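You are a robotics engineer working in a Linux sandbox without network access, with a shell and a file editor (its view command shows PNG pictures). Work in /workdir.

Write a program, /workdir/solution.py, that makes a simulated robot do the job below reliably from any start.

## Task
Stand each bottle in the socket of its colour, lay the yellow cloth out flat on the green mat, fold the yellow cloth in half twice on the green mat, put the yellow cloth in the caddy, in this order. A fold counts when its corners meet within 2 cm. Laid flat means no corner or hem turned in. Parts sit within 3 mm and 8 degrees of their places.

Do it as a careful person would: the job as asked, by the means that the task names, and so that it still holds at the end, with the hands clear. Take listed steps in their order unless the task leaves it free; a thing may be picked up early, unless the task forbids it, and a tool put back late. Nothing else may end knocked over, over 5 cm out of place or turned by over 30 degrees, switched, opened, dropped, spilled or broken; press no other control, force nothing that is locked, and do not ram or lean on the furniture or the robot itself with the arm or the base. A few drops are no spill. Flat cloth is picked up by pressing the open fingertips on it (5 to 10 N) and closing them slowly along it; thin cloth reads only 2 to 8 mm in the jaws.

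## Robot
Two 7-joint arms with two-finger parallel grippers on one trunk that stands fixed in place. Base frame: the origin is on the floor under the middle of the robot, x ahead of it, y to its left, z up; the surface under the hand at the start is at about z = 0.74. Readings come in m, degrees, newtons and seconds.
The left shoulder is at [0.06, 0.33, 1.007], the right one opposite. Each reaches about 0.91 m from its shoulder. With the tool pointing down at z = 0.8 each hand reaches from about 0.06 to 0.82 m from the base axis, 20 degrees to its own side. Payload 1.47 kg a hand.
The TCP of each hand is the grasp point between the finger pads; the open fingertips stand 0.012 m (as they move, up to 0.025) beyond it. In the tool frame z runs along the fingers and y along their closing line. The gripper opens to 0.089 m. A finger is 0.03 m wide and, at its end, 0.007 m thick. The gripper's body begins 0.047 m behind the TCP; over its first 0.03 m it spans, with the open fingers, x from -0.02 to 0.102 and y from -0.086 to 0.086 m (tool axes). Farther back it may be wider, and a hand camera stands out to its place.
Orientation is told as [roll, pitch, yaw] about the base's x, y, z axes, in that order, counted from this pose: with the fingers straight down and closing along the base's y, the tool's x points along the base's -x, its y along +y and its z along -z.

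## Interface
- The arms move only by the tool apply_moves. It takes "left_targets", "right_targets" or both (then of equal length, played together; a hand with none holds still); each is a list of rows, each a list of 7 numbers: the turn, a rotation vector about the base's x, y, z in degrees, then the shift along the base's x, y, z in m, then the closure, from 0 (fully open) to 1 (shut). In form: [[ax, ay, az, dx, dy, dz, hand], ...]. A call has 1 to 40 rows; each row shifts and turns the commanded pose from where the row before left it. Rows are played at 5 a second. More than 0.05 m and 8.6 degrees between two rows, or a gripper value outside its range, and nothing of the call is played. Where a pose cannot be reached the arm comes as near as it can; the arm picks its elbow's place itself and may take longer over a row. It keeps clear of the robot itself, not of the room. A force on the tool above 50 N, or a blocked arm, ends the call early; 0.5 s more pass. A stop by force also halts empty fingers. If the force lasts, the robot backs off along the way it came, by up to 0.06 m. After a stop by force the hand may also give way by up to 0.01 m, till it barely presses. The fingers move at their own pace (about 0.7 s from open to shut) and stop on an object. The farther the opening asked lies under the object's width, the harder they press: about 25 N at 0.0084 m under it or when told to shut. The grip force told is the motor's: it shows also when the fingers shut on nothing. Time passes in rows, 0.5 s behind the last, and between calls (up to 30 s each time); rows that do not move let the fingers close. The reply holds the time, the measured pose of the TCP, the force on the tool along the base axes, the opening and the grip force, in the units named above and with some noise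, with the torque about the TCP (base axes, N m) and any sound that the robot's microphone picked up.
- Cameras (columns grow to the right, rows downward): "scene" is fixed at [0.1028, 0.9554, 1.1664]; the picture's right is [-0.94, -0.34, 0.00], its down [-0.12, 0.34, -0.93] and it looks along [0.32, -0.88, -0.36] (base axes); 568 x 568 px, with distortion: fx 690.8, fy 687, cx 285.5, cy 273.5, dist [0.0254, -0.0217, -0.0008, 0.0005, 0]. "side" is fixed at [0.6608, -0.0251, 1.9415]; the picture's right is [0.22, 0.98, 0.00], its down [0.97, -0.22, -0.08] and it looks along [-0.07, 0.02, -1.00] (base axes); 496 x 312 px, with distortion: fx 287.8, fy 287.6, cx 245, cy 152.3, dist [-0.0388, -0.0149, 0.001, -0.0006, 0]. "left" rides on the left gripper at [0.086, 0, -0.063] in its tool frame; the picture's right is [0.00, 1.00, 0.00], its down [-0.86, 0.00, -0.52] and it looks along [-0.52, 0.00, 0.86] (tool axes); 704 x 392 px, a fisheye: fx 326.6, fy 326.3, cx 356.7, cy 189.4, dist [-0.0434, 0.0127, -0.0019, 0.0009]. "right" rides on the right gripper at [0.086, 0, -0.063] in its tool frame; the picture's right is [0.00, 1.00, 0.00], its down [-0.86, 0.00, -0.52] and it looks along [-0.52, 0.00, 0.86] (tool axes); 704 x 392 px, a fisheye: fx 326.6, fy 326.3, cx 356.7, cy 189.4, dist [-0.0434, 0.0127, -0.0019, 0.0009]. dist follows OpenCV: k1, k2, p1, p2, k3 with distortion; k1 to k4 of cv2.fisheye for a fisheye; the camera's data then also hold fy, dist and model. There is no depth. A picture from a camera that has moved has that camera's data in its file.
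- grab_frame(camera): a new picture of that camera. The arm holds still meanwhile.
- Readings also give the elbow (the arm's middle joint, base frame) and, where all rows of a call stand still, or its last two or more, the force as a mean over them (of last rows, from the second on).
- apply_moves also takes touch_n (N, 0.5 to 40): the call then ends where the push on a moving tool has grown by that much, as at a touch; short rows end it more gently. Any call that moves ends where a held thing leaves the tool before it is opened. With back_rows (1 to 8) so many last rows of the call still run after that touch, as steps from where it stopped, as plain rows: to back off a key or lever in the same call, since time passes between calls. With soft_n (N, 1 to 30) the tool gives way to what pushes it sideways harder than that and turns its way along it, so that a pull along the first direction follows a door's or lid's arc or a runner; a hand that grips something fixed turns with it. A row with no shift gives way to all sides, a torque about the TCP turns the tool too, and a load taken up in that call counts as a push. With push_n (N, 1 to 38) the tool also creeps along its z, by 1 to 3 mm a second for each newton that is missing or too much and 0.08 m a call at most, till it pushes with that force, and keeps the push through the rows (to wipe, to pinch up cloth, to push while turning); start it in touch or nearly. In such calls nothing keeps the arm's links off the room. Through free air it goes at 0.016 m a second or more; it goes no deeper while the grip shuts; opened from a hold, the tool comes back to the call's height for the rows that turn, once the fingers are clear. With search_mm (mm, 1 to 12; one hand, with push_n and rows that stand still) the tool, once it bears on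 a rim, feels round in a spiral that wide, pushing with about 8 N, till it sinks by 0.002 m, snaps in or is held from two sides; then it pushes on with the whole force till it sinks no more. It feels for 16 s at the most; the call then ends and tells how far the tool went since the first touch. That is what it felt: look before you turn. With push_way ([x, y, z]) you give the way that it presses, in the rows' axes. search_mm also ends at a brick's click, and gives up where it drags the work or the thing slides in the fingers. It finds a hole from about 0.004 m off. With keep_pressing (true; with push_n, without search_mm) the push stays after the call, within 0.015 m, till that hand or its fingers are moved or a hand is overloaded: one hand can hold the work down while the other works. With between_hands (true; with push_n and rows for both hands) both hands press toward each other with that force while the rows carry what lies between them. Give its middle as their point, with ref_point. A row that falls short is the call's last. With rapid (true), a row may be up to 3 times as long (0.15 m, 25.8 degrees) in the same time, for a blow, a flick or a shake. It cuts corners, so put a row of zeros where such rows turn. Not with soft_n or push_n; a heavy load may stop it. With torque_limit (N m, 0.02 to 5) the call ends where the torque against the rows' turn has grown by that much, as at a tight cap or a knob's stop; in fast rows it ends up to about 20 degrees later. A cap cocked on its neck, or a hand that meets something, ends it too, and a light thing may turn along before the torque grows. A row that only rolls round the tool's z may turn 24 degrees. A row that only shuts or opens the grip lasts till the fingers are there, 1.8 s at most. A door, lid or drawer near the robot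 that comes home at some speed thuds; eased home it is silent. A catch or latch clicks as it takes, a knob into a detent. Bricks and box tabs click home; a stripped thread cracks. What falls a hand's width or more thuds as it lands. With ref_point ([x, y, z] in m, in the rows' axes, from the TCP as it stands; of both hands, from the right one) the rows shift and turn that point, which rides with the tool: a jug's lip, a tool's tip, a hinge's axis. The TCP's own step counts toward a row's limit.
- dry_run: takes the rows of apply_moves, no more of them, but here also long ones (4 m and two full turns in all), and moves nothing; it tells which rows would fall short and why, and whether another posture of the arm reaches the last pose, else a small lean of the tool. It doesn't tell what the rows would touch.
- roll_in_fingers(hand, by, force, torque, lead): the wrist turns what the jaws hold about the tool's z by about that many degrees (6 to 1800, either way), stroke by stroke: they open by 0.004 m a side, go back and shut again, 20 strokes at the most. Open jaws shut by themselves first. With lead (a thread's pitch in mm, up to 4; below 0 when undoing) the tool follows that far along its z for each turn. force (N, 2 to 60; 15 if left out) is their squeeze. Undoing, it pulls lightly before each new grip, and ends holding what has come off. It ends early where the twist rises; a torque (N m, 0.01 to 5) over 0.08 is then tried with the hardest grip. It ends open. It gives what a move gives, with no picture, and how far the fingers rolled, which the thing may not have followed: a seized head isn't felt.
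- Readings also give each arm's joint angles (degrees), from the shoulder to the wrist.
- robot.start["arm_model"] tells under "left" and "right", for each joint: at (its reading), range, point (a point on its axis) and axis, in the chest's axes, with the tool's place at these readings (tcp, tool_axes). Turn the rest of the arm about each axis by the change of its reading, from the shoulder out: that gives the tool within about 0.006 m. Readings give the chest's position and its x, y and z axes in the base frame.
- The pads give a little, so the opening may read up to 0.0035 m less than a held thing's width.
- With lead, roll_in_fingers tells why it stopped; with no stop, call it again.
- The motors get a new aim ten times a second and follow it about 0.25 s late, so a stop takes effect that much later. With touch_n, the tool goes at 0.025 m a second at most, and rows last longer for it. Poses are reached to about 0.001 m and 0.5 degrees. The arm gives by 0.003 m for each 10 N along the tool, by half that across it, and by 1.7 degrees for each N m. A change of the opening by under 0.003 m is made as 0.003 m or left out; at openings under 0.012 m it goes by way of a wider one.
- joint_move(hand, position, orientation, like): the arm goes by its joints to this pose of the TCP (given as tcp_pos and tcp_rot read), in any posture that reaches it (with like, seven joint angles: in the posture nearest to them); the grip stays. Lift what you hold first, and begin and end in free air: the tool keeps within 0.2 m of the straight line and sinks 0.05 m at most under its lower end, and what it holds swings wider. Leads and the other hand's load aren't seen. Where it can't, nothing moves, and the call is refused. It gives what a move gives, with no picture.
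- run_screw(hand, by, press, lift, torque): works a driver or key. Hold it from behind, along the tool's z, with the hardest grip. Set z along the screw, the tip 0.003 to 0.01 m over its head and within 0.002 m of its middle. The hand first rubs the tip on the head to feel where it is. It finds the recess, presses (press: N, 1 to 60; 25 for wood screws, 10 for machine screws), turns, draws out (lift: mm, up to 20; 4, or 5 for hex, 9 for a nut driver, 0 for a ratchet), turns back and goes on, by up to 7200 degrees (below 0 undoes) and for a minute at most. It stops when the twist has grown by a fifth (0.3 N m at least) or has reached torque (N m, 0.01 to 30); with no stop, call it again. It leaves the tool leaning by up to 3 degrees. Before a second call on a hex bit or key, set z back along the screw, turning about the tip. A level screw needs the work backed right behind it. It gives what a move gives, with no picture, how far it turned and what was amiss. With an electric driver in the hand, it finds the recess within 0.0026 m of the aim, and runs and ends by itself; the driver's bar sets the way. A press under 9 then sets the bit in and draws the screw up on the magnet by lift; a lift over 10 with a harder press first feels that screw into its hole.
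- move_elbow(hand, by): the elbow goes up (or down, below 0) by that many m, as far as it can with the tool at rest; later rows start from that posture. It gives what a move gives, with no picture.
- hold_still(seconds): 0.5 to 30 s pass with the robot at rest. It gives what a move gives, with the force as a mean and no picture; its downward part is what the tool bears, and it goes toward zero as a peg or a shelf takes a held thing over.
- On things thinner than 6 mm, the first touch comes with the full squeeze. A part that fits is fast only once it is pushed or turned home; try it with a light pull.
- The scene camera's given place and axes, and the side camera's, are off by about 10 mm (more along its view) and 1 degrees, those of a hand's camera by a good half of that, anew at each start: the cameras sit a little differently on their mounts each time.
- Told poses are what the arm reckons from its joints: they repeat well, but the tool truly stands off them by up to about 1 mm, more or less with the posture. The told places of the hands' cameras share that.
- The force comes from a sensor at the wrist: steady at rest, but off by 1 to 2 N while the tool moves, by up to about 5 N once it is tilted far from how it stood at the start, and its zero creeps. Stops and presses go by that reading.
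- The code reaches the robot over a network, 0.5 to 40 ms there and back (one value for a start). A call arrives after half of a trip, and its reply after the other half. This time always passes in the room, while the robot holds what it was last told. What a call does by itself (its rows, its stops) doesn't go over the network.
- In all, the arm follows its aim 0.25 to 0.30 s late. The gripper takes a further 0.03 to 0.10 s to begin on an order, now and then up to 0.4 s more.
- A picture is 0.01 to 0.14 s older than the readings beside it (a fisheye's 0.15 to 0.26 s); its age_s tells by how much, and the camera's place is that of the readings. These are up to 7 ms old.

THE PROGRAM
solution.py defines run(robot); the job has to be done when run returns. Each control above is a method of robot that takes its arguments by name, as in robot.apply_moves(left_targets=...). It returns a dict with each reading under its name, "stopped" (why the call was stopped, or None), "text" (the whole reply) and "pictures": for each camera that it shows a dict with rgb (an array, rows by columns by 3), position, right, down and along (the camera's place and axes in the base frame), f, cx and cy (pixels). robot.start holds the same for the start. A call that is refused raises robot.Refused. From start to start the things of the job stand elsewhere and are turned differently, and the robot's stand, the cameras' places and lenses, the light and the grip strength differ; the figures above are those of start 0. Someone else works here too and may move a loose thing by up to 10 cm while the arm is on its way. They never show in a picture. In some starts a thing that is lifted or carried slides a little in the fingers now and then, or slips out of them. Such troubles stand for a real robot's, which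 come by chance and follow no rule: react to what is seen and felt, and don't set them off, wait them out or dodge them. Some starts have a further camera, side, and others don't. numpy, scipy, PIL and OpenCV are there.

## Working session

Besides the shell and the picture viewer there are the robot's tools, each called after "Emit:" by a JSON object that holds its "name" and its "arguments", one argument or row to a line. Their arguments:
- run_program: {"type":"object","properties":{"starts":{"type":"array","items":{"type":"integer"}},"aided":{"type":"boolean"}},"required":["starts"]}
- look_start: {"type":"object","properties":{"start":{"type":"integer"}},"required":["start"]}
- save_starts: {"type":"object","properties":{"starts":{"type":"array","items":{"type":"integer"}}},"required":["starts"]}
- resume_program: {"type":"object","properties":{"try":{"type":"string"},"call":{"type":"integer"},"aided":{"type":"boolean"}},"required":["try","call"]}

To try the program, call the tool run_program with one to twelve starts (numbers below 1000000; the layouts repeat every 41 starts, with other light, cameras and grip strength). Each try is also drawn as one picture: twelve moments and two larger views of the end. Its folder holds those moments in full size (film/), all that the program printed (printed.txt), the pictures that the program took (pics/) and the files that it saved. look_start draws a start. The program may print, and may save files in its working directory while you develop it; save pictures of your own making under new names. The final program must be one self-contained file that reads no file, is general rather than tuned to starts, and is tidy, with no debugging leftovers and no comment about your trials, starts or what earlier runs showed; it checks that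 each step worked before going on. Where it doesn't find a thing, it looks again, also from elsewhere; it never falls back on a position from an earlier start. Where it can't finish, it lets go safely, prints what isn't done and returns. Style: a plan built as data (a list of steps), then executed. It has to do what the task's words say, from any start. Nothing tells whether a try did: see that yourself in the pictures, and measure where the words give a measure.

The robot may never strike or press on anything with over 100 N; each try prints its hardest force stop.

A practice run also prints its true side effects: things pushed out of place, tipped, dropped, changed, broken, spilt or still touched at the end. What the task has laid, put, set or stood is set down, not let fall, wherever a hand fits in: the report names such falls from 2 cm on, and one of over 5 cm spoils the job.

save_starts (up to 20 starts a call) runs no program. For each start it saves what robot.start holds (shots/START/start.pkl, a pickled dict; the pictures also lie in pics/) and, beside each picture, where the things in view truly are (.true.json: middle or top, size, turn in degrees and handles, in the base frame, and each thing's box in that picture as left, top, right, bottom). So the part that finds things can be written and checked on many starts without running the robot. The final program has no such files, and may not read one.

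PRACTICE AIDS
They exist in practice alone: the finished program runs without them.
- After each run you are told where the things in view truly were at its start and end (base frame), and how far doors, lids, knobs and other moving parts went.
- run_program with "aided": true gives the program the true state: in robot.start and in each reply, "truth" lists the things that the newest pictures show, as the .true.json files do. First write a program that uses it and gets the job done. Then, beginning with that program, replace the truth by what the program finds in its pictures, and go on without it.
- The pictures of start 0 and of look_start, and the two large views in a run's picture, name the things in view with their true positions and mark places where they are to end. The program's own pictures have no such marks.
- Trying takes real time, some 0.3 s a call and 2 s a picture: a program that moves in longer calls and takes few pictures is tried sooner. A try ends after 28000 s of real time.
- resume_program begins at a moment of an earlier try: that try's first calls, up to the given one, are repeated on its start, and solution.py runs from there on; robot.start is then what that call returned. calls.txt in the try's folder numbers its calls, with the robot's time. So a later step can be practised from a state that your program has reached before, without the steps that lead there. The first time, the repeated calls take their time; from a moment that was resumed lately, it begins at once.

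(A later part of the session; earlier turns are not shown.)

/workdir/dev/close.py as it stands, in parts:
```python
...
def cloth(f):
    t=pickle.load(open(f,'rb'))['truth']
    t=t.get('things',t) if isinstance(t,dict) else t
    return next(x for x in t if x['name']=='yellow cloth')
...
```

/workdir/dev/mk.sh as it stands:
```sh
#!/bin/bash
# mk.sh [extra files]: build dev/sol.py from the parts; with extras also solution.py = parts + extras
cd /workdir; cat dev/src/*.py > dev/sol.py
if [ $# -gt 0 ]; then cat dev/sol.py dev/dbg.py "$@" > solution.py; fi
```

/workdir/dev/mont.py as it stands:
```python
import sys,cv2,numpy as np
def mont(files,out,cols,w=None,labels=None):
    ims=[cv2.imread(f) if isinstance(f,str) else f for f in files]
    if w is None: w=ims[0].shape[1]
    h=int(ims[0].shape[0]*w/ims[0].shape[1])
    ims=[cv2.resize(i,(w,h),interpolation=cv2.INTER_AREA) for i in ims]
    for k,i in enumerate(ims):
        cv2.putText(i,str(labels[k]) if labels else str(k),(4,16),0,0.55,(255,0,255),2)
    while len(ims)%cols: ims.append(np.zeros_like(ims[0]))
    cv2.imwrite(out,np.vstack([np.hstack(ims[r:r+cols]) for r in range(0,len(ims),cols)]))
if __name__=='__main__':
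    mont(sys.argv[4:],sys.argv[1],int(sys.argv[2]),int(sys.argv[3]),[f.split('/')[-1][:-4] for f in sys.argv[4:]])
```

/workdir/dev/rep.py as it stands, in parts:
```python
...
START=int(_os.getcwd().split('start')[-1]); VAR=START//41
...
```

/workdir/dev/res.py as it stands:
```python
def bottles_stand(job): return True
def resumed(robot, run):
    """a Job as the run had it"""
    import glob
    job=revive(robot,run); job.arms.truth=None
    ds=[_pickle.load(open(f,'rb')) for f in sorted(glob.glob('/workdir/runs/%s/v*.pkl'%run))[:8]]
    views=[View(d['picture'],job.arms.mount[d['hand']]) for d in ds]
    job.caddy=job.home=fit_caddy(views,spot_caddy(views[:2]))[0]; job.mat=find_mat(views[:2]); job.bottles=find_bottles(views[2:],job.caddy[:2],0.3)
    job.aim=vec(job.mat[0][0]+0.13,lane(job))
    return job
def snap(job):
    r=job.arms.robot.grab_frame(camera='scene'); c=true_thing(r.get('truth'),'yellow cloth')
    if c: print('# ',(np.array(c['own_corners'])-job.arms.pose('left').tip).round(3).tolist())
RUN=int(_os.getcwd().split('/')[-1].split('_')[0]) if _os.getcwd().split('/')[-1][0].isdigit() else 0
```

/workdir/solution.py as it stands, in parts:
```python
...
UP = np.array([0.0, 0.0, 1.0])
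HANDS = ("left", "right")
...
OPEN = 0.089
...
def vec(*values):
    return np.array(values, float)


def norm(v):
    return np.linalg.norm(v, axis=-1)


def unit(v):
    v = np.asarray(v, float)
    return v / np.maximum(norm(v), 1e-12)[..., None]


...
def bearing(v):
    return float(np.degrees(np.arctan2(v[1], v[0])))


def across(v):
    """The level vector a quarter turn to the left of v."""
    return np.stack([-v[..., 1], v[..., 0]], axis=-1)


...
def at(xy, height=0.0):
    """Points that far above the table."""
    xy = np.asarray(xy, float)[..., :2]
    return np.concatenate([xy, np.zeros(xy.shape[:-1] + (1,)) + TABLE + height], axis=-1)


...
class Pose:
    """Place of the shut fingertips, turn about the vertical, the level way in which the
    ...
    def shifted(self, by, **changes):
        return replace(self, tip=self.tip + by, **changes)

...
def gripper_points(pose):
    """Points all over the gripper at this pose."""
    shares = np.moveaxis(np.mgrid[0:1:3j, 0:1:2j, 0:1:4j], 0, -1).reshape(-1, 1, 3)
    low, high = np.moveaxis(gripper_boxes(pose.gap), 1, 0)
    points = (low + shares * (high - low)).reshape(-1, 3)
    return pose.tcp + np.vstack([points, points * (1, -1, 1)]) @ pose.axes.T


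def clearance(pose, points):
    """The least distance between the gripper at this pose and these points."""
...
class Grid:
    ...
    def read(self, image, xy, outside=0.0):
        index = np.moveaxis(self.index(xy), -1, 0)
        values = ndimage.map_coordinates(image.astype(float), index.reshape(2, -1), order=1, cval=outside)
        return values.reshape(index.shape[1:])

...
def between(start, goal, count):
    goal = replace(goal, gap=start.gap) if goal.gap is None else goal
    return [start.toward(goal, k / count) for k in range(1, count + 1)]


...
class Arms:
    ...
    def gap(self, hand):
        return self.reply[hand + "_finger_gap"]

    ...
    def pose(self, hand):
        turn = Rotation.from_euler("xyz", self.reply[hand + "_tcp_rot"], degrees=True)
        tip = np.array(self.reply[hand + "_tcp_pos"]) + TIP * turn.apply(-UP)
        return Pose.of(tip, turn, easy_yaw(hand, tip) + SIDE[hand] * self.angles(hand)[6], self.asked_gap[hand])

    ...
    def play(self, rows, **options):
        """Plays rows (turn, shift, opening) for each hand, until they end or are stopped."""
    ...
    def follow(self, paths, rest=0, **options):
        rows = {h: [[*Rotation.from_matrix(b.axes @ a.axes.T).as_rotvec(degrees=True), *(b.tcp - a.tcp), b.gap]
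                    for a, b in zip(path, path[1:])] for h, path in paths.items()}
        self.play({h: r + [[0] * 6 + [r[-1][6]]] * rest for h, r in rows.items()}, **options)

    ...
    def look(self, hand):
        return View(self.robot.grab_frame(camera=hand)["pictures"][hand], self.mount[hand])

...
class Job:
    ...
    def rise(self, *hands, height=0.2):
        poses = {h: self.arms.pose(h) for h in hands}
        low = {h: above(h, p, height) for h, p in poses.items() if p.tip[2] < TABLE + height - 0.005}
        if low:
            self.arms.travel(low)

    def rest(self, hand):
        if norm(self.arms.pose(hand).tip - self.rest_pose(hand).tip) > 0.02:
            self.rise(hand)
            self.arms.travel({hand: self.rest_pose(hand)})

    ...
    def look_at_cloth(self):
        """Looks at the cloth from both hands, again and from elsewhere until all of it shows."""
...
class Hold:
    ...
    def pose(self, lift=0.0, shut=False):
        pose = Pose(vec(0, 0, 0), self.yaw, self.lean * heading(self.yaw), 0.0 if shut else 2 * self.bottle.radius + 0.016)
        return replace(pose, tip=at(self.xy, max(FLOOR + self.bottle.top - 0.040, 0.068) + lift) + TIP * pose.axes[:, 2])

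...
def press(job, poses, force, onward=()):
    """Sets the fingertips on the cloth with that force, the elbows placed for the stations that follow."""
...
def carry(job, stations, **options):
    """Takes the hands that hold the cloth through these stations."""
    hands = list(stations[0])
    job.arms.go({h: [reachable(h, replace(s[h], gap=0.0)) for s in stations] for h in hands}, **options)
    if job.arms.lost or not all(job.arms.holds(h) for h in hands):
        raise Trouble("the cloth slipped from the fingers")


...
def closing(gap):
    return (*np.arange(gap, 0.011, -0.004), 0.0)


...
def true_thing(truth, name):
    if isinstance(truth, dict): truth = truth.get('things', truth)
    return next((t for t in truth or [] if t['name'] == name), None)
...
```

```bash
cd /workdir; cat dev/src/25_cloth.py dev/src/30_job.py dev/src/45_room.py
```

```text
# ---------------------------------------------------------------- seeing the mat and the cloth

CLOTH = 0.31                                # the length of the cloth's hems
MAT = vec(0.54, 0.75)


def largest(mask):
    labels, count = ndimage.label(mask)
    return labels == 1 + np.argmax(np.bincount(labels.ravel(), minlength=2)[1:]) if count else mask


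def find_mat(views):
    """The mat's near right and far left corners, by its near and left edges, or None."""
    grid = Grid((0.1, -0.5), (1.0, 0.7), 0.003)
    seen = np.zeros(grid.shape, bool)
    for view in views:
        red, yellow = view.tones()
        pixels = view.project(at(grid.xy))
        seen |= (sample(np.hypot(red, yellow) < 0.09, pixels) > 0.5) & view.inside(pixels)
    xy = grid.xy[largest(ndimage.binary_opening(seen, iterations=3))]
    if len(xy) * grid.cell ** 2 < 0.08:
        return None
    near_right = vec(np.percentile(xy[:, 0], 0.5) - 0.002, np.percentile(xy[:, 1], 99.5) + 0.002 - MAT[1])
    return near_right, near_right + MAT


def fit_line(points):
    """A point on the best line through these points, its direction from first to last, and the largest miss."""
    middle = points.mean(axis=0)
    way = np.linalg.svd(points - middle, full_matrices=False)[2][0]
    way = way * np.sign(way @ (points[-1] - points[0]) or 1)
    return middle, way, float(abs((points - middle) @ across(way)).max())


def crossing(first, second):
    (a, u, _), (b, v, _) = first, second
    return a + u * ((b - a) @ across(v)) / (u @ across(v) or 1e-9)


@dataclass
class Corner:
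    """A point of the cloth's outline that may be one of its own corners."""
    place: np.ndarray
    inward: np.ndarray
    angle: float
    index: int                              # along the outline
    promise: float


class Cloth:
    """The cloth's footprint: the spots that the nearest view shows yellow, where the others roughly agree."""
    STEP = 0.002

    def __init__(self, views, mat, height=0.002):
        self.grid = grid = Grid((0.1, -0.35), (0.95, 0.8), 0.0015)
        on_mat = ((grid.xy > mat[0] + 0.008) & (grid.xy < mat[1] - 0.008)).all(axis=-1)
        nearest, mask, agreed = np.full(grid.shape, 9.0), np.zeros(grid.shape, bool), np.ones(grid.shape, bool)
        for view in views:
            pixels = view.project(at(grid.xy, height))
            red, yellow, light = (sample(image, pixels) for image in (*view.tones(), view.val))
            own = (yellow > 0.40) | ndimage.binary_erosion(on_mat & (red > 0.18) & (yellow > 0.08))
            own &= (red > 0.02) & (red < 0.34 + 0.17 * yellow) & (light > 0.1)
            distance = np.where(view.clear(pixels), norm(grid.xy - view.place[:2]), 9.0)
            mask = np.where(distance < nearest, own, mask)
            agreed &= ndimage.binary_dilation(own | (distance > 0.5), iterations=4)
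            nearest = np.minimum(nearest, distance)
        unseen = nearest > 1
        self.mask = ndimage.binary_fill_holes(largest(ndimage.binary_opening(mask & agreed)))
        self.area = self.mask.sum() * grid.cell ** 2
        self.found = self.area > 0.06 * CLOTH ** 2
        if self.found:
            self.whole = not (ndimage.binary_dilation(self.mask, iterations=2) & unseen).any()
            self.middle = grid.xy[self.mask].mean(axis=0)
            self.outline = self.trace()
            back, ahead = (unit(np.roll(self.outline, k, axis=0) - self.outline) for k in (10, -10))
            self.angles = np.degrees(np.arctan2((across(ahead) * back).sum(axis=1), (ahead * back).sum(axis=1))) % 360

    def trace(self):
        """The outline in even steps, counterclockwise."""
        contour = max(cv2.findContours(np.uint8(self.mask), cv2.RETR_EXTERNAL, cv2.CHAIN_APPROX_NONE)[0], key=len)
        points = self.grid.low + self.grid.cell * contour[:, 0, ::-1]
        points = points if cv2.contourArea(np.float32(points), True) > 0 else points[::-1]
        points = ndimage.gaussian_filter1d(points, 0.8, axis=0, mode="wrap")
        points = np.vstack([points, points[:1]])
        run = np.append(0, np.cumsum(norm(np.diff(points, axis=0))))
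        steps = np.arange(0, run[-1] - self.STEP / 2, self.STEP)
        return np.column_stack([np.interp(steps, run, points[:, k]) for k in (0, 1)])

    def stretch(self, index, start, end):
        """The outline between two distances from one of its points."""
        count = round(abs(end - start) / self.STEP) + 1
        return self.outline[(index + np.round(np.linspace(start, end, count) / self.STEP).astype(int)) % len(self.outline)]

    def covers(self, xy):
        return self.grid.read(self.mask, xy) > 0.5

    def corners(self):
        """The outline's sharp, outward turns, counterclockwise."""
        angle, found = self.angles, []
        for index in np.flatnonzero((angle == ndimage.minimum_filter1d(angle, 21, mode="wrap")) & (angle < 140)):
            sides = [fit_line(self.stretch(index, 0.006 * sign, 0.04 * sign)) for sign in (1, -1)]
            opening = (bearing(sides[1][1]) - bearing(sides[0][1])) % 360
            blunt = norm(crossing(*sides) - self.outline[index]) * np.sin(np.radians(min(opening, 90) / 2))
            doubt = (max(opening - 95, 0) / 20 + max(80 - opening, 0) / 60 + min(blunt / 0.004, 2)
                     + min(max(side[2] for side in sides) / 0.004, 1))
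            found.append(Corner(self.outline[index], heading(bearing(sides[0][1]) + opening / 2), opening, index, 3 - doubt))
        return found

    def hem_promise(self, first, second):
        """How much the outline from one corner on to another looks like one hem."""
        angles = np.roll(self.angles, -first.index)[:(second.index - first.index) % len(self.angles)]
        length, span = len(angles) * self.STEP, norm(second.place - first.place)
        kinks = (abs(angles[10:-10] - 175) - 15).clip(0).sum() / 10
        return 8 * min(span, CLOTH) - 30 * max(span - CLOTH - 0.015, 0) - 15 * max(length - CLOTH - 0.02, 0) - kinks / 30

    def box(self):
        """The corners, counterclockwise, of the four straight sides that fit the outline."""
        corners = cv2.boxPoints(cv2.minAreaRect(np.float32(self.outline * 1000))).astype(float) / 1000
        corners = corners if cv2.contourArea(np.float32(corners), True) > 0 else corners[::-1]
        for reach in (0.03, 0.012):
            lines = []
            for a, b in zip(corners, np.roll(corners, -1, axis=0)):
                along, aside = (self.outline - a) @ unit(b - a), (self.outline - a) @ across(unit(b - a))
                near = np.flatnonzero((abs(along / norm(b - a) - 0.5) < 0.38) & (abs(aside) < reach))
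                lines.append(fit_line(self.outline[near[np.argsort(along[near])]] if len(near) > 15 else np.array([a, b])))
            corners = np.array([crossing(lines[k - 1], lines[k]) for k in range(4)])
        return corners

    def flaw(self):
        """How far the outline is off its box at the worst."""
        box = self.box()
        rim = np.vstack([np.linspace(a, b, 100, endpoint=False) for a, b in zip(box, np.roll(box, -1, axis=0))])
        apart = norm(rim[:, None] - self.outline)
        return max(apart.min(axis=0).max(), apart.min(axis=1).max())

    def corner_flaws(self):
        """The corners of its box, each with how far the cloth stays off it."""
        return [(corner, norm(self.outline - corner).min()) for corner in self.box()]

    def sides(self):
        """The lengths of its box's sides, the shortest first."""
        box = self.box()
        return np.sort(norm(box - np.roll(box, 1, axis=0)))

    def fits(self, width, length, under, over, flaw):
        """Whether it is a rectangle of that size, within these bounds."""
        beyond = self.sides() - (width, width, length, length)
        return self.whole and ((-under < beyond) & (beyond < over)).all() and self.flaw() < flaw


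# ---------------------------------------------------------------- the job

OWN_SIDE = {"left": (0.0, 0.6), "right": (-0.3, 0.15)}     # the y's at which a hand clears the resting one
OUTLOOKS = ((0.0, 0.0), (-0.06, -0.06), (0.05, 0.05))       # where to look from next, when a look has not done


def above(hand, pose, height=HOVER):
    return reachable(hand, replace(pose, tip=at(pose.tip, height)))


class Job:
    """What is known of the table, and the hands that work on it."""

    def __init__(self, robot):
        self.arms = Arms(robot)
        self.mat = None
        self.caddy = None
        self.home = None                    # where the caddy stood before it was slid aside
        self.bottles = {}
        self.cloth = None
        self.aim = None                     # where the cloth is to be looked for
        self.surveys = 0
        self.spreads = []                   # the cloth's area before each spreading
        self.laid_by = []                   # where the hands let go of it after the last one
        self.touch_ups = 0                  # how often it has been smoothed since
        self.pulls = 0                      # how often it has been pulled square since
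        self.folded = False                 # whether it has been laid down folded
        self.pinches = 0                    # how often the strip has been pinched for the second fold

    def rest_pose(self, hand):
        tip = vec(0.36, 0.46, 0.98) if hand == "left" else vec(0.27, -0.32, 1.0)
        return Pose(tip, 180.0 * SIDE[hand], vec(0, 0), OPEN)

    def rise(self, *hands, height=0.2):
        poses = {h: self.arms.pose(h) for h in hands}
        low = {h: above(h, p, height) for h, p in poses.items() if p.tip[2] < TABLE + height - 0.005}
        if low:
            self.arms.travel(low)

    def rest(self, hand):
        if norm(self.arms.pose(hand).tip - self.rest_pose(hand).tip) > 0.02:
            self.rise(hand)
            self.arms.travel({hand: self.rest_pose(hand)})

    def look_from(self, hand, xy, height=0.2, yaw=180.0):
        self.rest(OTHER[hand])
        self.rise(hand)
        pose = self.arms.viewpoint(hand, xy, height, yaw * SIDE[hand])
        pose.tip[1] = np.clip(pose.tip[1], *OWN_SIDE[hand])
        self.arms.travel({hand: reachable(hand, pose)}, rest=2)
        return self.arms.look(hand)

    def look_with_both(self, xy, apart, gap):
        self.rise(*HANDS)
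        self.arms.travel({h: self.arms.viewpoint(h, xy + vec(0, SIDE[h] * apart / 2), 0.32, 180.0 * SIDE[h], gap=gap)
                          for h in HANDS}, rest=2)
        return [self.arms.look(h) for h in HANDS]

    def look_at_caddy(self, hand):
        """Looks where the caddy is by now and which bottles stand in their sockets."""
        self.bottles = {}
        views = [self.look_from(hand, in_caddy(self.caddy, (0.04, -0.04)), yaw=yaw) for yaw in (150, 220)]
        caddy, edges = fit_caddy(views, self.caddy)
        if edges < 120:
            raise Trouble("the caddy is not where it was")
        places = {bottle: fit_bottle(views, bottle, in_caddy(caddy, bottle.socket)) for bottle in BOTTLES}
        self.caddy, self.bottles = caddy, {bottle: xy for bottle, (xy, share) in places.items() if share > 0.35}

    def look_at_cloth(self):
        """Looks at the cloth from both hands, again and from elsewhere until all of it shows."""
        xy, self.cloth = self.mat[0] + (0.2, MAT[1] - 0.2) if self.aim is None else self.aim, None
        for aside in (*OUTLOOKS, (0.0, -0.25), (0.0, 0.0)):
            cloth = Cloth(self.look_with_both(np.clip(xy + aside, (0.34, -0.05), (0.6, 0.4)), 0.34, 0.014), self.mat)
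            if cloth.found:
                self.cloth = cloth
                self.aim = xy = cloth.middle
                if cloth.whole:
                    break
        if not self.cloth:
            raise Trouble("the cloth is not to be seen")


def survey(job):
    """Finds the mat, the caddy and the bottles, and sets the hands' cameras right by the caddy's rings."""
    aside = vec(*OUTLOOKS[job.surveys % len(OUTLOOKS)])
    job.surveys += 1
    job.bottles = {}
    views = job.look_with_both(vec(0.52, 0.05) + aside, 0.4, OPEN)
    guesses = [caddy for caddy in (job.caddy, spot_caddy(views)) if caddy is not None]
    job.caddy = None
    if not guesses:
        raise Trouble("the caddy is not to be seen")
    caddy, _ = max((fit_caddy(views, guess) for guess in guesses), key=lambda fit: fit[1])
    middle = in_caddy(caddy, (0.04, -0.04)) + aside / 2
    for hand in HANDS[::-1]:
        for yaw, outward in ((250, 0.06), (160, 0.0), (70, 0.0)):
            views.append(job.look_from(hand, middle + vec(0, outward * SIDE[hand]), yaw=yaw))
    caddy, edges = fit_caddy(views, caddy, list(job.arms.mount.values()))
    job.mat = find_mat(views[:2])
    if edges < 600 or job.mat is None:
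        job.arms.mount = {hand: np.zeros(6) for hand in HANDS}
        raise Trouble("the caddy or the mat is not to be seen")
    job.caddy = caddy
    job.bottles = find_bottles(views[2:], caddy[:2], 0.3)
    if len(job.bottles) < len(BOTTLES):
        raise Trouble("a bottle is not to be seen")


# ---------------------------------------------------------------- making room

FREE_WALLS = (vec(-0.107, 0.0), vec(0.0, 0.118))        # the middles of the tray's walls that no socket stands at
CADDY_WEIGHT = vec(0.06, -0.05)                         # its centre of mass with the bottles in their sockets
LANE_WIDTH = CLOTH + 0.10


def wall_grips(job, way):
    """Hands and poses astride a wall of the tray, in line with the caddy's weight, the best first."""
    local = turned(way, -job.caddy[2])
    wall = max(FREE_WALLS, key=lambda w: abs(unit(w) @ local))
    normal = unit(wall)
    in_line = CADDY_WEIGHT + local * ((wall - CADDY_WEIGHT) @ normal) / (local @ normal)
    bottles, options = bottle_points(job.bottles), []
    for along in np.linspace(-0.07, 0.07, 15):
        spot = wall + along * across(normal)
        tip = at(in_caddy(job.caddy, spot), RIM - 0.015)
        near_cloth = job.cloth.covers(tip[:2] + 0.025 * heading(np.arange(0, 360, 30))).any()
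        for hand in HANDS:
            for yaw in bearing(across(normal)) + job.caddy[2] + np.arange(-720, 720, 180):
                pose = Pose(tip, yaw, gap=0.022)
                ends = (pose, pose.shifted(np.append(way, 0)))
                if yaw_fits(hand, pose, 40) and all(slack(hand, p) > 0 for p in ends) and clearance(pose, bottles) > 0.006:
                    astray = max(abs(p.tip[1] - np.clip(p.tip[1], *OWN_SIDE[hand])) for p in ends)
                    cost = norm(spot - in_line) + astray + 0.1 * near_cloth + 1e-4 * abs(yaw - easy_yaw(hand, tip))
                    options.append((cost, hand, pose))
    return [option[1:] for option in sorted(options, key=lambda o: o[0])]


def slide_caddy(job, way):
    """Takes the caddy by its wall, slides it that far and looks where it has come to."""
    arms, grips_found = job.arms, wall_grips(job, way)
    if not grips_found:
        raise Trouble("the hands can't get at the caddy's wall")
    hand, pose = grips_found[0]
    job.rest(OTHER[hand])
    job.rise(hand, height=HOVER)
    end = pose.shifted(np.append(way, 0))
    arms.tuck(hand, [above(hand, pose), pose, end])
    arms.go({hand: [above(hand, pose), pose.shifted(0.03 * UP)]})
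    if arms.meets(hand, pose, 4):
        raise Trouble("the hand met something at the caddy's wall")
    arms.set_gap([hand], 0.0)
    job.bottles = {}
    arms.go({hand: replace(end, gap=0.0)}, step=0.006, rest=1)
    arms.set_gap([hand], pose.gap)
    arms.go({hand: [end.shifted(0.04 * UP), above(hand, end)]})
    job.caddy = job.caddy + np.append(way, 0)
    job.look_at_caddy(hand)


def room_wanted(job):
    """How far to the right the caddy has to go to leave the cloth a lane."""
    ys = caddy_corners(job.caddy)[:, 1]
    return min(ys.max() - (job.mat[1][1] - LANE_WIDTH), ys.min() - job.mat[0][1] + 0.003)


def make_room(job):
    job.home = job.caddy if job.home is None else job.home
    slide_caddy(job, vec(0, -room_wanted(job)))


def has_room(job):
    return room_wanted(job) < 0.012


def put_caddy_back(job):
    slide_caddy(job, (job.home - job.caddy)[:2])


def caddy_is_back(job):
    return folded_twice(job) and (job.home is None or norm((job.home - job.caddy)[:2]) < 0.015)
```

```bash
cd /workdir; cat dev/src/50_spread.py; cat dev/dbg.py; cat dev/snap.py
```

```text
# ---------------------------------------------------------------- handling the cloth

CORNER_GAP, CORNER_DEPTH = 0.045, 0.016
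HANG = 0.35                                 # fingertips that high hold a hem with the cloth clear of the table


def obstacles(job):
    """Points on the bottles and along the caddy's rim."""
    corners = caddy_corners(job.caddy)
    rim = np.vstack([np.linspace(a, b, 25) for a, b in zip(corners, np.roll(corners, -1, axis=0))])
    return np.vstack([bottle_points(job.bottles), at(rim, RIM), at(rim, RIM / 2)])


def lane(job):
    """The y of the middle of the strip of the mat that the cloth is worked on."""
    left, right = job.mat[1][1], caddy_corners(job.caddy)[:, 1].max()
    return max(left - 0.03 - CLOTH / 2, right + 0.06 + CLOTH / 2)


def pinch_pose(hand, xy, yaw, gap, points):
    """The pose of the open fingertips on the table round xy that leans least, or None."""
    for lean in sorted(range(-36, 37, 4), key=abs):
        pose = Pose(at(xy + heading(yaw) * np.clip(lean / 15, -1, 1) * 0.008, 0.015 * abs(np.sin(np.radians(lean)))),
                    yaw, lean * heading(yaw), gap)
        if slack(hand, pose) > 0.002 and yaw_fits(hand, pose) and clearance(pose, points) > 0.004:
            return pose
    return None


def press(job, poses, force, onward=()):
    """Sets the fingertips on the cloth with that force, the elbows placed for the stations that follow."""
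    arms = job.arms
    if None in poses.values():
        raise Trouble("the hands can't get at the cloth")
    arms.travel({h: above(h, p) for h, p in poses.items()})
    for hand, pose in poses.items():
        arms.tuck(hand, [pose, *(station[hand] for station in onward)])
    arms.go({h: [p.shifted(0.05 * UP), p.shifted(0.014 * UP)] for h, p in poses.items()})
    arms.go({h: p.shifted(0.003 * UP) for h, p in poses.items()}, step=0.004, touch_n=3)
    arms.play({h: [[0] * 6 + [p.gap]] * 3 for h, p in poses.items()}, push_n=force, push_way=[0, 0, -1])


def pinch(job, poses, onward=(), toward=np.zeros(2)):
    """Presses the open fingertips on the cloth and closes them slowly along it; the one toward that way stays put."""
    press(job, poses, 7.5, onward)
    gaps = (*np.arange(max(p.gap for p in poses.values()) - 0.004, 0.011, -0.004), 0.0)
    rows = [[0, 0, 0, *(toward * (0.002 if gap else 0.004)), 0, gap] for gap in gaps]
    job.arms.play({h: rows for h in poses}, push_n=7.5, push_way=[0, 0, -1])
    if not all(job.arms.holds(h) for h in poses):
        raise Trouble("the fingers missed the cloth")


def carry(job, stations, **options):
    """Takes the hands that hold the cloth through these stations."""
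    hands = list(stations[0])
    job.arms.go({h: [reachable(h, replace(s[h], gap=0.0)) for s in stations] for h in hands}, **options)
    if job.arms.lost or not all(job.arms.holds(h) for h in hands):
        raise Trouble("the cloth slipped from the fingers")


def drape(job, hand):
    """Lifts the cloth clear with one hand and lays it down lengthwise in the lane."""
    pose, near, y = job.arms.pose(hand), job.mat[0][0], lane(job) - 0.08 * (hand == "right")
    tips = (at(pose.tip, max(pose.tip[2] - TABLE, 0.3)), at((near + 0.06, y), 0.47), at((near + 0.09, y), 0.34),
            at((near + 0.3, y + 0.02), 0.025))
    job.aim, job.laid_by = vec(near + 0.17, y), []
    carry(job, [{hand: Pose(tip, pose.yaw)} for tip in tips], step=0.03)
    job.arms.set_gap([hand], 0.03, rest=1)


# ---------------------------------------------------------------- spreading the cloth

@dataclass
class Grasp:
    """Both hands' poses at two corners of the cloth, and their yaws once it hangs between them."""
    poses: dict
    yaws: dict
    corners: tuple
    worth: float


def corner_poses(hand, corner, turn, points):
    """Ways to pinch a corner that is then to be turned by about so much: (cost, pose, yaw at the end)."""
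    for end in (90.0 * SIDE[hand], 270.0 * SIDE[hand]):
        for skew in (0, -15, 15, -30, 30):
            centre = corner.place + CORNER_DEPTH * corner.inward
            pose = pinch_pose(hand, centre, end - turn + skew, CORNER_GAP, points)
            if pose:
                yield abs(skew) / 60 + (norm(pose.lean) / 36) ** 2 + 0.3 * (abs(end) > 180), pose, end


def plan_grasp(job, cloth):
    """The most promising two corners that the hands can pinch, or None."""
    points, corners = obstacles(job), [c for c in cloth.corners() if c.promise > -1]
    options = []
    for first, second in permutations(corners, 2):
        held = [any(norm(corner.place - xy) < 0.07 for xy in job.laid_by) for corner in (first, second)]
        worth = first.promise + second.promise + cloth.hem_promise(first, second) - 4 * all(held)
        options += [(worth, first, second, 1), (worth - 1.0, second, first, -1)]
    best = None
    for worth, right, left, face in sorted(options, key=lambda o: -o[0]):
        swing = wrap(90 - bearing(left.place - right.place))
        if abs(swing) > 115 or (best and worth < best.worth):
            continue
        ways = []
        for hand, corner in zip(HANDS, (left, right)):
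            turn = swing + wrap(90 + 90 * face - bearing(corner.inward) - swing, -45 * face * SIDE[hand])
            ways.append(list(corner_poses(hand, corner, turn, points)))
        for (a, p, p_end), (b, q, q_end) in sorted(((x, y) for x in ways[0] for y in ways[1]), key=lambda w: w[0][0] + w[1][0]):
            if min(clearance(p, gripper_points(q)), clearance(q, gripper_points(p))) > 0.02:
                value = worth - a - b - (swing / 115) ** 2
                if not best or value > best.worth:
                    best = Grasp({"left": p, "right": q}, {"left": p_end, "right": q_end}, (left, right), value)
                break
    return best


def between_hands(yaws, x, y, span, height, turn=0, roll=0, lean=0):
    """Poses for the hands that hold a hem across the table: turned outward, leaning inward and back."""
    return {h: reachable(h, Pose(at((x, y + SIDE[h] * span / 2), height), yaws[h] + SIDE[h] * turn,
                                 vec(-lean, -SIDE[h] * roll), 0.0)) for h in HANDS}


def spread(job, grasp):
    """Lifts the cloth by two corners, draws it taut, and pulls it onto the table over the front edge."""
    arms, near, y = job.arms, job.mat[0][0], lane(job)
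    pinch(job, grasp.poses, [between_hands(grasp.yaws, 0.40, y, span, HANG, roll=28) for span in (0.2, 0.38)])
    hem = grasp.poses["left"].tip - grasp.poses["right"].tip
    eased = {h: arms.pose(h).shifted(-0.015 * SIDE[h] * unit(hem)) for h in HANDS}
    carry(job, [{h: p.shifted(lift * UP) for h, p in eased.items()} for lift in (0.02, 0.08)], step=0.03)
    span = np.clip(norm(hem) - 0.04, 0.19, 0.3)
    carry(job, [between_hands(grasp.yaws, 0.40, y, span, HANG, roll=28)])
    carry(job, [between_hands(grasp.yaws, 0.40, y, 0.44, HANG, roll=28)], step=0.003, touch_n=2)
    span = norm(arms.pose("left").tip - arms.pose("right").tip) - 0.008
    y += max(span - CLOTH, 0) / 3
    depth = CLOTH + 0.042 if span < CLOTH + 0.02 else 0.8 * CLOTH
    job.aim = vec(near + depth - CLOTH / 2, y)
    stations = [(-0.05, HANG - 0.03, 0, 28, 0), (-0.05, min(depth, CLOTH) - 0.10, 0, 28, 0), (0.07, 0.11, 20, 20, 5),
                (depth - 0.10, 0.06, 40, 10, -5), (depth - 0.02, 0.03, 45, 0, -25), (depth - 0.03, 0.014, 45, 0, -30)]
    carry(job, [between_hands(grasp.yaws, near + x, y, span, *rest) for x, *rest in stations], step=0.03)
    job.laid_by = [arms.pose(h).tip[:2] for h in HANDS]
    arms.set_gap(HANDS, 0.04, rest=1)
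    arms.go({h: reachable(h, arms.pose(h).shifted(0.06 * UP)) for h in HANDS}, step=0.02)


def shake_out(job, corners, depth, gap):
    """Lifts the cloth by the first of these corners that a hand gets at, else by its middle, and lays it down anew."""
    points = obstacles(job)
    spots = [(c.place + depth * c.inward, bearing(c.inward)) for c in corners]
    spots += [(job.cloth.middle, way) for way in (0, 45, 90, 135)]
    poses = ((hand, pinch_pose(hand, xy, wrap(way + 90 + flip, 180 * SIDE[hand]), gap, points))
             for xy, way in spots for hand in HANDS for flip in (0, 180))
    hand, pose = next(((h, p) for h, p in poses if p), ("left", None))
    job.rest(OTHER[hand])
    pinch(job, {hand: pose})
    drape(job, hand)


def unfold(job):
    """Takes the top layer alone, by a narrow pinch at the loose corner, so that the folds fall open."""
    job.folded, job.spreads = False, []
    shake_out(job, sorted(job.cloth.corners(), key=lambda c: c.place[0]), 0.028, 0.03)


def draw_back(job, length):
    """Presses on the two near corners and draws the cloth toward the robot, so that the far ones trail out flat."""
    cloth, box = job.cloth, job.cloth.box()
    left, right = sorted(box[np.argsort(box[:, 0])[:2]], key=lambda corner: -corner[1])
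    way = across(unit(left - right))
    poses = {h: reachable(h, Pose(at(corner + 0.035 * unit(cloth.middle - corner)), bearing(way * -1) + 90 * SIDE[h], gap=0.0))
             for h, corner in zip(HANDS, (left, right))}
    press(job, poses, 3)
    job.arms.play({h: [[0, 0, 0, *(way * length / 8), 0, 0]] * 8 for h in HANDS}, push_n=3, push_way=[0, 0, -1])


def iron(job, corner, flaw):
    """Holds the cloth down with one fingertip while the other one, as the hand opens, strokes a corner out."""
    arms, inward, points = job.arms, unit(job.cloth.middle - corner), obstacles(job)
    stroke = min(2 * flaw + 0.028, 0.072)
    holding, yaws = corner + (stroke + 0.014) * inward, bearing(inward) + np.arange(-630, 631, 180)
    ends = ((hand, pinch_pose(hand, holding - (0.012 + stroke) / 2 * inward, yaw, 0.012 + stroke, points))
            for hand in HANDS for yaw in sorted(yaws, key=lambda y: abs(y - arms.pose(hand).yaw)))
    hand, end = next(((h, p) for h, p in ends if p), ("left", None))
    job.rest(OTHER[hand])
    job.rise(hand, height=HOVER)
    press(job, {hand: end and end.shifted(np.append(stroke / 2 * inward, 0), gap=0.012)}, 6)
    rows = [[0, 0, 0, *(-0.002 * inward), 0, gap] for gap in np.arange(0.016, end.gap + 0.001, 0.004)]
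    arms.play({hand: rows}, push_n=6, push_way=[0, 0, -1])


def flatten(job):
    """Does what brings the cloth nearer to lying flat."""
    cloth = job.cloth
    if job.folded and cloth.area < 0.7 * CLOTH ** 2:
        return unfold(job)
    if cloth.fits(CLOTH, CLOTH, 0.025, 0.02, 0.045) and job.touch_ups < 3:
        job.touch_ups += 1
        flawed = [(corner, flaw) for corner, flaw in cloth.corner_flaws() if flaw > 0.007]
        room = min(cloth.box()[:, 0].min() - job.mat[0][0] - 0.015, 0.045)
        if room > 0.012 and job.touch_ups == 1:
            draw_back(job, room)
        else:
            for corner, flaw in flawed:
                iron(job, corner, flaw)
        return
    if cloth.area > 0.93 * CLOTH ** 2:
        job.laid_by = []
    job.touch_ups = job.pulls = 0
    job.spreads.append(cloth.area)
    stuck = len(job.spreads) > 3 and max(job.spreads[-3:]) < min(job.spreads[-4] + 0.03 * CLOTH ** 2, 0.93 * CLOTH ** 2)
    grasp = None if stuck else plan_grasp(job, cloth)
    if grasp:
        spread(job, grasp)
    else:
        corners = sorted(cloth.corners(), key=lambda c: -c.promise)
        job.spreads += [0.0] * 3
        shake_out(job, corners[len(job.spreads) % max(len(corners), 1):], CORNER_DEPTH, CORNER_GAP)


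def on_mat(job):
    box = job.cloth.box()
    return ((box > job.mat[0] - 0.008) & (box < job.mat[1] + 0.008)).all()


def lies_flat(job):
    """The more has been tried, the less is asked of the corners' tips."""
    flaw = 0.008 + 0.001 * job.touch_ups + min(0.001 * len(job.spreads), 0.005)
    return on_mat(job) and job.cloth.fits(CLOTH, CLOTH, 0.010, 0.014, flaw)


def skew(cloth):
    """The ends of the shorter diagonal of the cloth's box, the left one first, and by how much it is shorter."""
    box = cloth.box()
    short, long = sorted((box[[k, k + 2]] for k in (0, 1)), key=lambda ends: norm(ends[0] - ends[1]))
    return short[np.argsort(-short[:, 1])], norm(long[0] - long[1]) - norm(short[0] - short[1])


def pull_square(job):
    """Presses on both ends of the shorter diagonal and draws them apart."""
    (ends, lack), points = skew(job.cloth), obstacles(job)
    way, poses = unit(ends[0] - ends[1]), {}
    for hand, end in zip(HANDS, ends):
        xy = end - 0.05 * SIDE[hand] * way
        options = (pinch_pose(hand, xy, easy_yaw(hand, xy) + turn, 0.0, points) for turn in (0, 30, -30, 60, -60))
        poses[hand] = next(filter(None, options), None)
    job.pulls += 1
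    press(job, poses, 4)
    stroke = (0.7 * lack + 0.009) / 2
    job.arms.play({h: [[0, 0, 0, *(SIDE[h] * way * stroke / 6), 0, 0]] * 6 for h in HANDS}, push_n=4, push_way=[0, 0, -1])


def lies_square(job):
    return lies_flat(job) and skew(job.cloth)[1] < 0.005 + 0.002 * job.pulls


# ---- development logging (not part of the final program)
import time as _time, pickle as _pickle
_play, _look = Arms.play, Arms.look
_T0 = _time.time()
def _log_play(self, rows, **options):
    t = _time.time(); guess = {}
    for h, r in rows.items():
        q = self.angles(h); tcp, ax = self.chain[h].solve(q)[:2]
        for row in r:
            tcp = tcp + row[3:6]; ax = Rotation.from_rotvec(row[:3], degrees=True).as_matrix() @ ax; q = self.chain[h].track(q, tcp, ax)
        guess[h] = self.chain[h].solve(q)[3][1][1:].round(2)
    try:
        _play(self, rows, **options)
    finally:
        L = self.reply
        x = [l[:100] for l in L['text'].split('\n') if not any(l.startswith(k) for k in ('time_s', 'left_', 'right_', 'chest', 'stops so', 'hardest press', 'left joints allow', 'right joints allow')) and 'as was asked' not in l]
        if VERBOSE or x:
            print('   . n%d t%.1f r%.0f' % (len(next(iter(rows.values()))), L['time_s'], _time.time() - t),
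                  *['%s%s y%.0f l%s F%s g%.1f b%s p%s' % (h[0], self.pose(h).tip.round(4).tolist(), self.pose(h).yaw, self.pose(h).lean.round().tolist(), L[h + '_force'], L[h + '_finger_gap'] * 1000, self.chain[h].solve(self.angles(h))[3][1][1:].round(2), guess[h]) for h in rows],
                  'TOUCH' if self.touched else '', *x)
def _log_look(self, hand):
    r = self.robot.grab_frame(camera=hand)
    self.truth = r.get('truth')
    self.count = getattr(self, 'count', 0) + 1
    v = View(r['pictures'][hand], self.mount[hand]); v.truth = self.truth; v.number = self.count
    if SAVE:
        _pickle.dump(dict(picture=r['pictures'][hand], hand=hand, mount=self.mount[hand].copy(), truth=self.truth, t=self.reply['time_s'],
                          state={k: x for k, x in self.reply.items() if k not in ('pictures', 'truth')}), open('v%03d.pkl' % self.count, 'wb'))
    return v
_tuck = Arms.tuck
def _log_tuck(self, hand, way):
    q = self.angles(hand); t = _time.time(); t0 = self.reply['time_s']
    n = _tuck(self, hand, way)
    if VERBOSE and self.reply['time_s'] != t0:
        print('   . tuck', hand, q.round().tolist(), self.angles(hand).round().tolist(), self.chain[hand].solve(self.angles(hand))[3].round(2).tolist(), 't%.1f r%.0f' % (self.reply['time_s'], _time.time() - t), self.reply['stopped'] or '')
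    return n
Arms.tuck = _log_tuck
Arms.play, Arms.look = _log_play, _log_look
VERBOSE, SAVE = True, True
def true_thing(truth, name):
    if isinstance(truth, dict): truth = truth.get('things', truth)
    return next((t for t in truth or [] if t['name'] == name), None)
def spy(arms, cam='scene'):
    r = arms.robot.grab_frame(camera=cam)
    c = true_thing(r.get('truth'), 'yellow cloth')
    if c: print('   CLOTH', c['own_corners'], c['lies_open'], c['top_z'])
    return c

import sys as _sys
class _Quiet:
    """sends everything to log.txt; only lines that start with # are printed"""
    def __init__(self): self.f = open('log.txt', 'w'); self.out = _sys.stdout; self.line = ''
    def write(self, s):
        self.f.write(s); self.f.flush(); self.line += s
        while '\n' in self.line:
            l, self.line = self.line.split('\n', 1)
            if l.startswith(('#', 'Not done')): self.out.write(l + '\n'); self.out.flush()
    def flush(self): pass
_sys.stdout = _Quiet()
np.set_printoptions(suppress=True, precision=4, linewidth=200)
def revive(robot, run):
    """a Job with the mounts and caddy of an earlier run"""
    import glob, re
    job = Job(robot)
    for f in sorted(glob.glob('/workdir/runs/%s/v*.pkl' % run))[8:]:
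        d = _pickle.load(open(f, 'rb')); job.arms.mount[d['hand']][:] = d['mount']
    return job
def which(robot, runs):
    """the earlier run that this resumed one continues"""
    import os
    s = os.getcwd().split('start')[-1]
    return next(r for r in runs if r.endswith('start' + s))
def corners_now(job):
    r=job.arms.robot.grab_frame(camera='scene'); c=true_thing(r.get('truth'),'yellow cloth')
    return None if not c else np.array(c['own_corners'])
def snap(job,tag,hand='left'):
    k=corners_now(job); p=job.arms.pose(hand)
    if k is not None: print('# ',tag,'g%.1f'%(job.arms.gap(hand)*1000),*[','.join('%d'%round(1000*x) for x in c-p.tip) for c in k],'D%d'%(1000*norm(k[:,None]-k).max()))
```

View /workdir/start0/pics/000_scene.png

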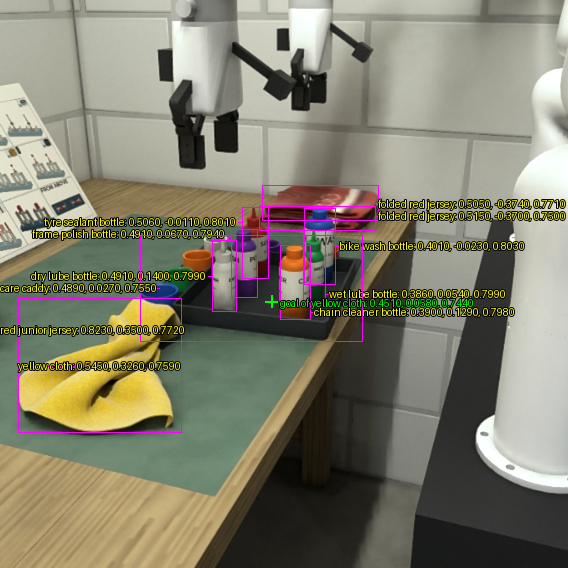

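```bash
cd /workdir; cat dev/x12.py; echo ------; cat dev/hands3.py; echo -----; cat dev/scn.py; ls runs | tail -12
```

```text
def shovel(job,corner,out,bite,yaw,t,beyond=0.007,roll=np.zeros(2)):
    o=job.cloth.outline; near=abs((o-corner)@across(out))<0.018
    inner=corner+out*(((o[near]-corner)@out).max()-bite)
    return [Pose(at(inner+g/2*out,t/2+0.015*np.sin(np.radians(norm(roll)))),yaw,roll-out*min(np.degrees(t/(g+0.007)),12),g) for g in (*np.linspace(bite+beyond,0.012,10),0.0)]
def final(job): print('# ',(1000*(np.array(true_thing(job.arms.truth,'yellow cloth')['own_corners'])-(0,0,.74))).round().tolist())
def fold_end(job,bite,lean_end):
    arms=job.arms; box=job.cloth.box(); k=np.argmax(box@(-1,1)); nl,nr,fr,fl=np.roll(box,-k,axis=0)
    way=unit(fl+fr-nl-nr); side=across(way); mid=box.mean(axis=0)
    paths={'left':shovel(job,nl,unit(side-way),bite,225+bearing(way),0.003),
           'right':shovel(job,nr+0.02*side,-way,0.032,-270+bearing(way),0.003,roll=8*side)}
    print('#  clear',min(clearance(a,gripper_points(b)) for a,b in zip(*paths.values())))
    st=[]
    for angle,share in ((160,0.1),(135,0.25),(90,0.5),(60,0.7),(35,0.9),(15,1),(0,1)):
        s={}
        for h,p in paths.items():
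            p=p[-1]; L=(mid-p.tip[:2])@way; along,height=L*heading(angle)*(0.49+0.5/abs(heading(angle)).sum())
            if angle==0: along,height=L,0.009
            lean=(1-share)*p.lean+share*(-lean_end*unit(side+way) if h=='left' else 10*side)
            if h=='left': lean=lean-side*10*np.sin(np.pi*share)
            s[h]=reachable(h,Pose(at(p.tip[:2]+(L+along)*way,height+0.003),p.yaw+90*share*(h=='left'),lean,0.0))
        st.append(s)
    print('#  clear',[round(clearance(s['left'],gripper_points(s['right'])),3) for s in st],[s['left'].lean.round().tolist() for s in st[-1:]])
    press(job,{h:p[0] for h,p in paths.items()},8,st); arms.follow(paths,push_n=8,push_way=[0,0,-1]); snap(job,'shut'); arms.look('left')
    job.aim=mid+0.08*way
    carry(job,st[:3],step=0.015); snap(job,'up %.1f'%(1000*arms.gap('right'))); carry(job,st[3:],step=0.015); snap(job,'down'); arms.look('left')
    leave_fold(job,HANDS,0.028,0.04)
def run(robot):
    job=resumed(robot,'045_start%d'%START); arms=job.arms
    job.rise(*HANDS); job.aim=vec(job.mat[0][0]+0.15,0.29); LAST[0]='turn_strip'; job.look_at_cloth()
    if job.cloth.box()[:,0].min()<0.315:
        p=Pose(at(job.cloth.middle),180,gap=OPEN); job.rest('right'); press(job,{'left':p},4); arms.follow({'left':[p,*between(p,p.shifted(vec(0.05,0,0)),9)]},push_n=4,push_way=[0,0,-1]); job.look_at_cloth()
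    LAST[0]='fold_second'
    fold_end(job,0.045,35); job.look_at_cloth(); final(job)
    box=job.cloth.box(); iron(job,box[np.argmax(box@(1,1))],0.02); arms.look('left'); LAST[0]='fold_second'; job.look_at_cloth(); final(job)
------
import glob,cv2,sys,numpy as np
from mont import mont
ims=[]
for r in sys.argv[1:]:
    fs=[f for f in sorted(glob.glob('/workdir/runs/%s*/pics/*left.png'%r))]
    ims+=[cv2.resize(cv2.imread(f)[190:320,292:422],None,fx=3.5,fy=3.5,interpolation=cv2.INTER_CUBIC) for f in fs[1:4]]
mont([np.uint8(255*(i/255.)**0.6) for i in ims],'m1.png',3)
-----
import glob,cv2,sys,json,numpy as np
from mont import mont
# scn.py cols runs...: the scene pictures, cut round the yellow cloth
ims=[]
for r in sys.argv[2:]:
  for f in sorted(glob.glob('/workdir/runs/%s/pics/*scene.png'%r)):
    if '/000' in f: continue
    im=cv2.imread(f); h=cv2.cvtColor(im,cv2.COLOR_BGR2HSV); m=((abs(h[...,0].astype(int)-23)<5)&(h[...,1]>175)).astype(np.uint8)
    n,l,st,c=cv2.connectedComponentsWithStats(m); c=c[1+np.argmax(st[1:,4])] if n>1 else (284,284)
    x,y=[int(np.clip(v-130,0,im.shape[1-i]-260)) for i,v in enumerate(c)]
    ims.append(cv2.resize(im[y:y+260,x:x+260],None,fx=1.3,fy=1.3,interpolation=cv2.INTER_CUBIC))
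mont(ims,'m1.png',int(sys.argv[1]))
102_start44
103_start44
104_start83
105_start44
106_start44
107_start83
108_start44
109_start44
110_start83
111_start44
112_start44
113_start44
```

```bash
cd /workdir; cat > dev/x14.py <<'EOF'
def final(job): print('# ',(1000*(np.array(true_thing(job.arms.truth,'yellow cloth')['own_corners'])-(0,0,.74))).round().tolist())
def prepare(robot):
    job=resumed(robot,'045_start%d'%START); arms=job.arms
    job.rise(*HANDS); job.aim=vec(job.mat[0][0]+0.15,0.29); LAST[0]='turn_strip'; job.look_at_cloth()
    if job.cloth.box()[:,0].min()<0.315:
        p=Pose(at(job.cloth.middle),180,gap=OPEN); job.rest('right'); press(job,{'left':p},4); arms.follow({'left':[p,*between(p,p.shifted(vec(0.05,0,0)),9)]},push_n=4,push_way=[0,0,-1]); job.look_at_cloth()
    return job
def edge_at(job,xy,out):
    o=job.cloth.outline; near=abs((o-xy)@across(out))<0.012
    return xy+out*((o[near]-xy)@out).max()
def run(robot):
    job=prepare(robot); arms=job.arms; LAST[0]='fold_second'
    box=job.cloth.box(); k=np.argmax(box@(-1,1)); nl,nr,fr,fl=np.roll(box,-k,axis=0)
    way=unit(fl+fr-nl-nr); side=across(way); mid=box.mean(axis=0); D=0.028; G=0.055
    pin=edge_at(job,nl-0.008*side,-way)+D*way
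    L=Pose(at(pin-G/2*way,0.001),270+bearing(way),-4*side,G)
    R=Pose(at(edge_at(job,nr+0.012*side,-way)-0.011*side+0.026*way,0.002),-270+bearing(way),8*side,0.045)
    print('#  clear',clearance(L,gripper_points(R)))
    press(job,{'left':L,'right':R},7.5); arms.look('left')
    arms.follow({'right':[replace(R,gap=g) for g in closing(R.gap)]},push_n=7.5,push_way=[0,0,-1]) if 0 else arms.play({'right':[[0]*6+[g] for g in closing(0.041)]},push_n=7.5,push_way=[0,0,-1])
    snap(job,'pinched %.1f'%(1000*arms.gap('right')))
    free=norm(L.tip[:2]+G/2*way-0.015*side-(R.tip[:2]+0.015*side-0.026*way))-0.004
    for inward,up in ((0.02,0.04),(0.05,0.06),(0.075,0.06)):
        xy=pin-0.015*side+(inward-0.0)*way-np.sqrt(free**2-inward**2-up**2)*side-0.015*side
        P=Pose(at(xy,up),R.yaw,R.lean+side*up*200,0.0); print('#  clear',clearance(L,gripper_points(P)),free)
        carry(job,[{'right':P}],step=0.012,rest=1); arms.look('left'); snap(job,'up')
    gaps=(*np.arange(G-0.004,0.011,-0.004),0.0)
    arms.play({'left':[[0,0,0,*(way*(0.002 if g else 0.004)),0,g] for g in gaps]},push_n=4,push_way=[0,0,-1]); arms.look('left'); snap(job,'shut')
    carry(job,[{h:arms.pose(h).shifted(0.03*UP+np.append(0.01*way,0)) for h in HANDS}],step=0.01,rest=1); arms.look('left'); snap(job,'lift')
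EOF
cat > dev/hands4.py <<'EOF'
import glob,cv2,sys,numpy as np
from mont import mont
# hands4.py hand first last cols runs...
hand,a,b,cols=sys.argv[1],int(sys.argv[2]),int(sys.argv[3]),int(sys.argv[4]); ims=[]
for r in sys.argv[5:]:
    fs=sorted(glob.glob('/workdir/runs/%s*/pics/*%s.png'%(r,hand)))
    ims+=[cv2.resize(cv2.imread(f)[140:340,227:487],None,fx=1.6,fy=1.6,interpolation=cv2.INTER_CUBIC) for f in fs[a:b or None]]
mont([np.uint8(255*(i/255.)**0.7) for i in ims],'m1.png',cols)
EOF
dev/mk.sh dev/rep.py dev/res.py dev/snap.py dev/x14.py; python3 -c "import ast;ast.parse(open('solution.py').read())"; head -5 runs/109_start44/printed.txt runs/110_start83/printed.txt; tail -3 runs/109_start44/calls.txt
```

```text
==> runs/109_start44/printed.txt <==
# look 2 turn_strip A0.52 box 156 157 315 317 f6 s0 |0.51 z 11 10 9 5 d 2 7 xy 2 3 t221
# look 4 turn_strip A0.53 box 156 159 315 318 f7 s1 |0.51 z 11 10 9 5 d 2 7 xy 2 3 t248
#  clear 0.0159720613088052
#  clear [0.02, 0.034, 0.055, 0.054, 0.047, 0.042, 0.043] [[-27.0, -22.0]]
# pinched 3.7 0.0 from 52

==> runs/110_start83/printed.txt <==
# look 2 turn_strip A0.53 box 157 161 313 321 f8 s8 |0.51 z 8 9 9 1 d 4 8 xy 4 4 t182
# look 4 turn_strip A0.53 box 156 160 316 320 f7 s3 |0.52 z 8 8 9 1 d 4 8 xy 4 4 t203
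#  clear 0.013347131635547911
#  clear [0.016, 0.031, 0.051, 0.059, 0.061, 0.066, 0.07] [[-12.0, -33.0]]
# pinched 3.2 4.5 from 52
152 267.2 s grab_frame
153 267.2 s grab_frame
154 271.2 s apply_moves
```

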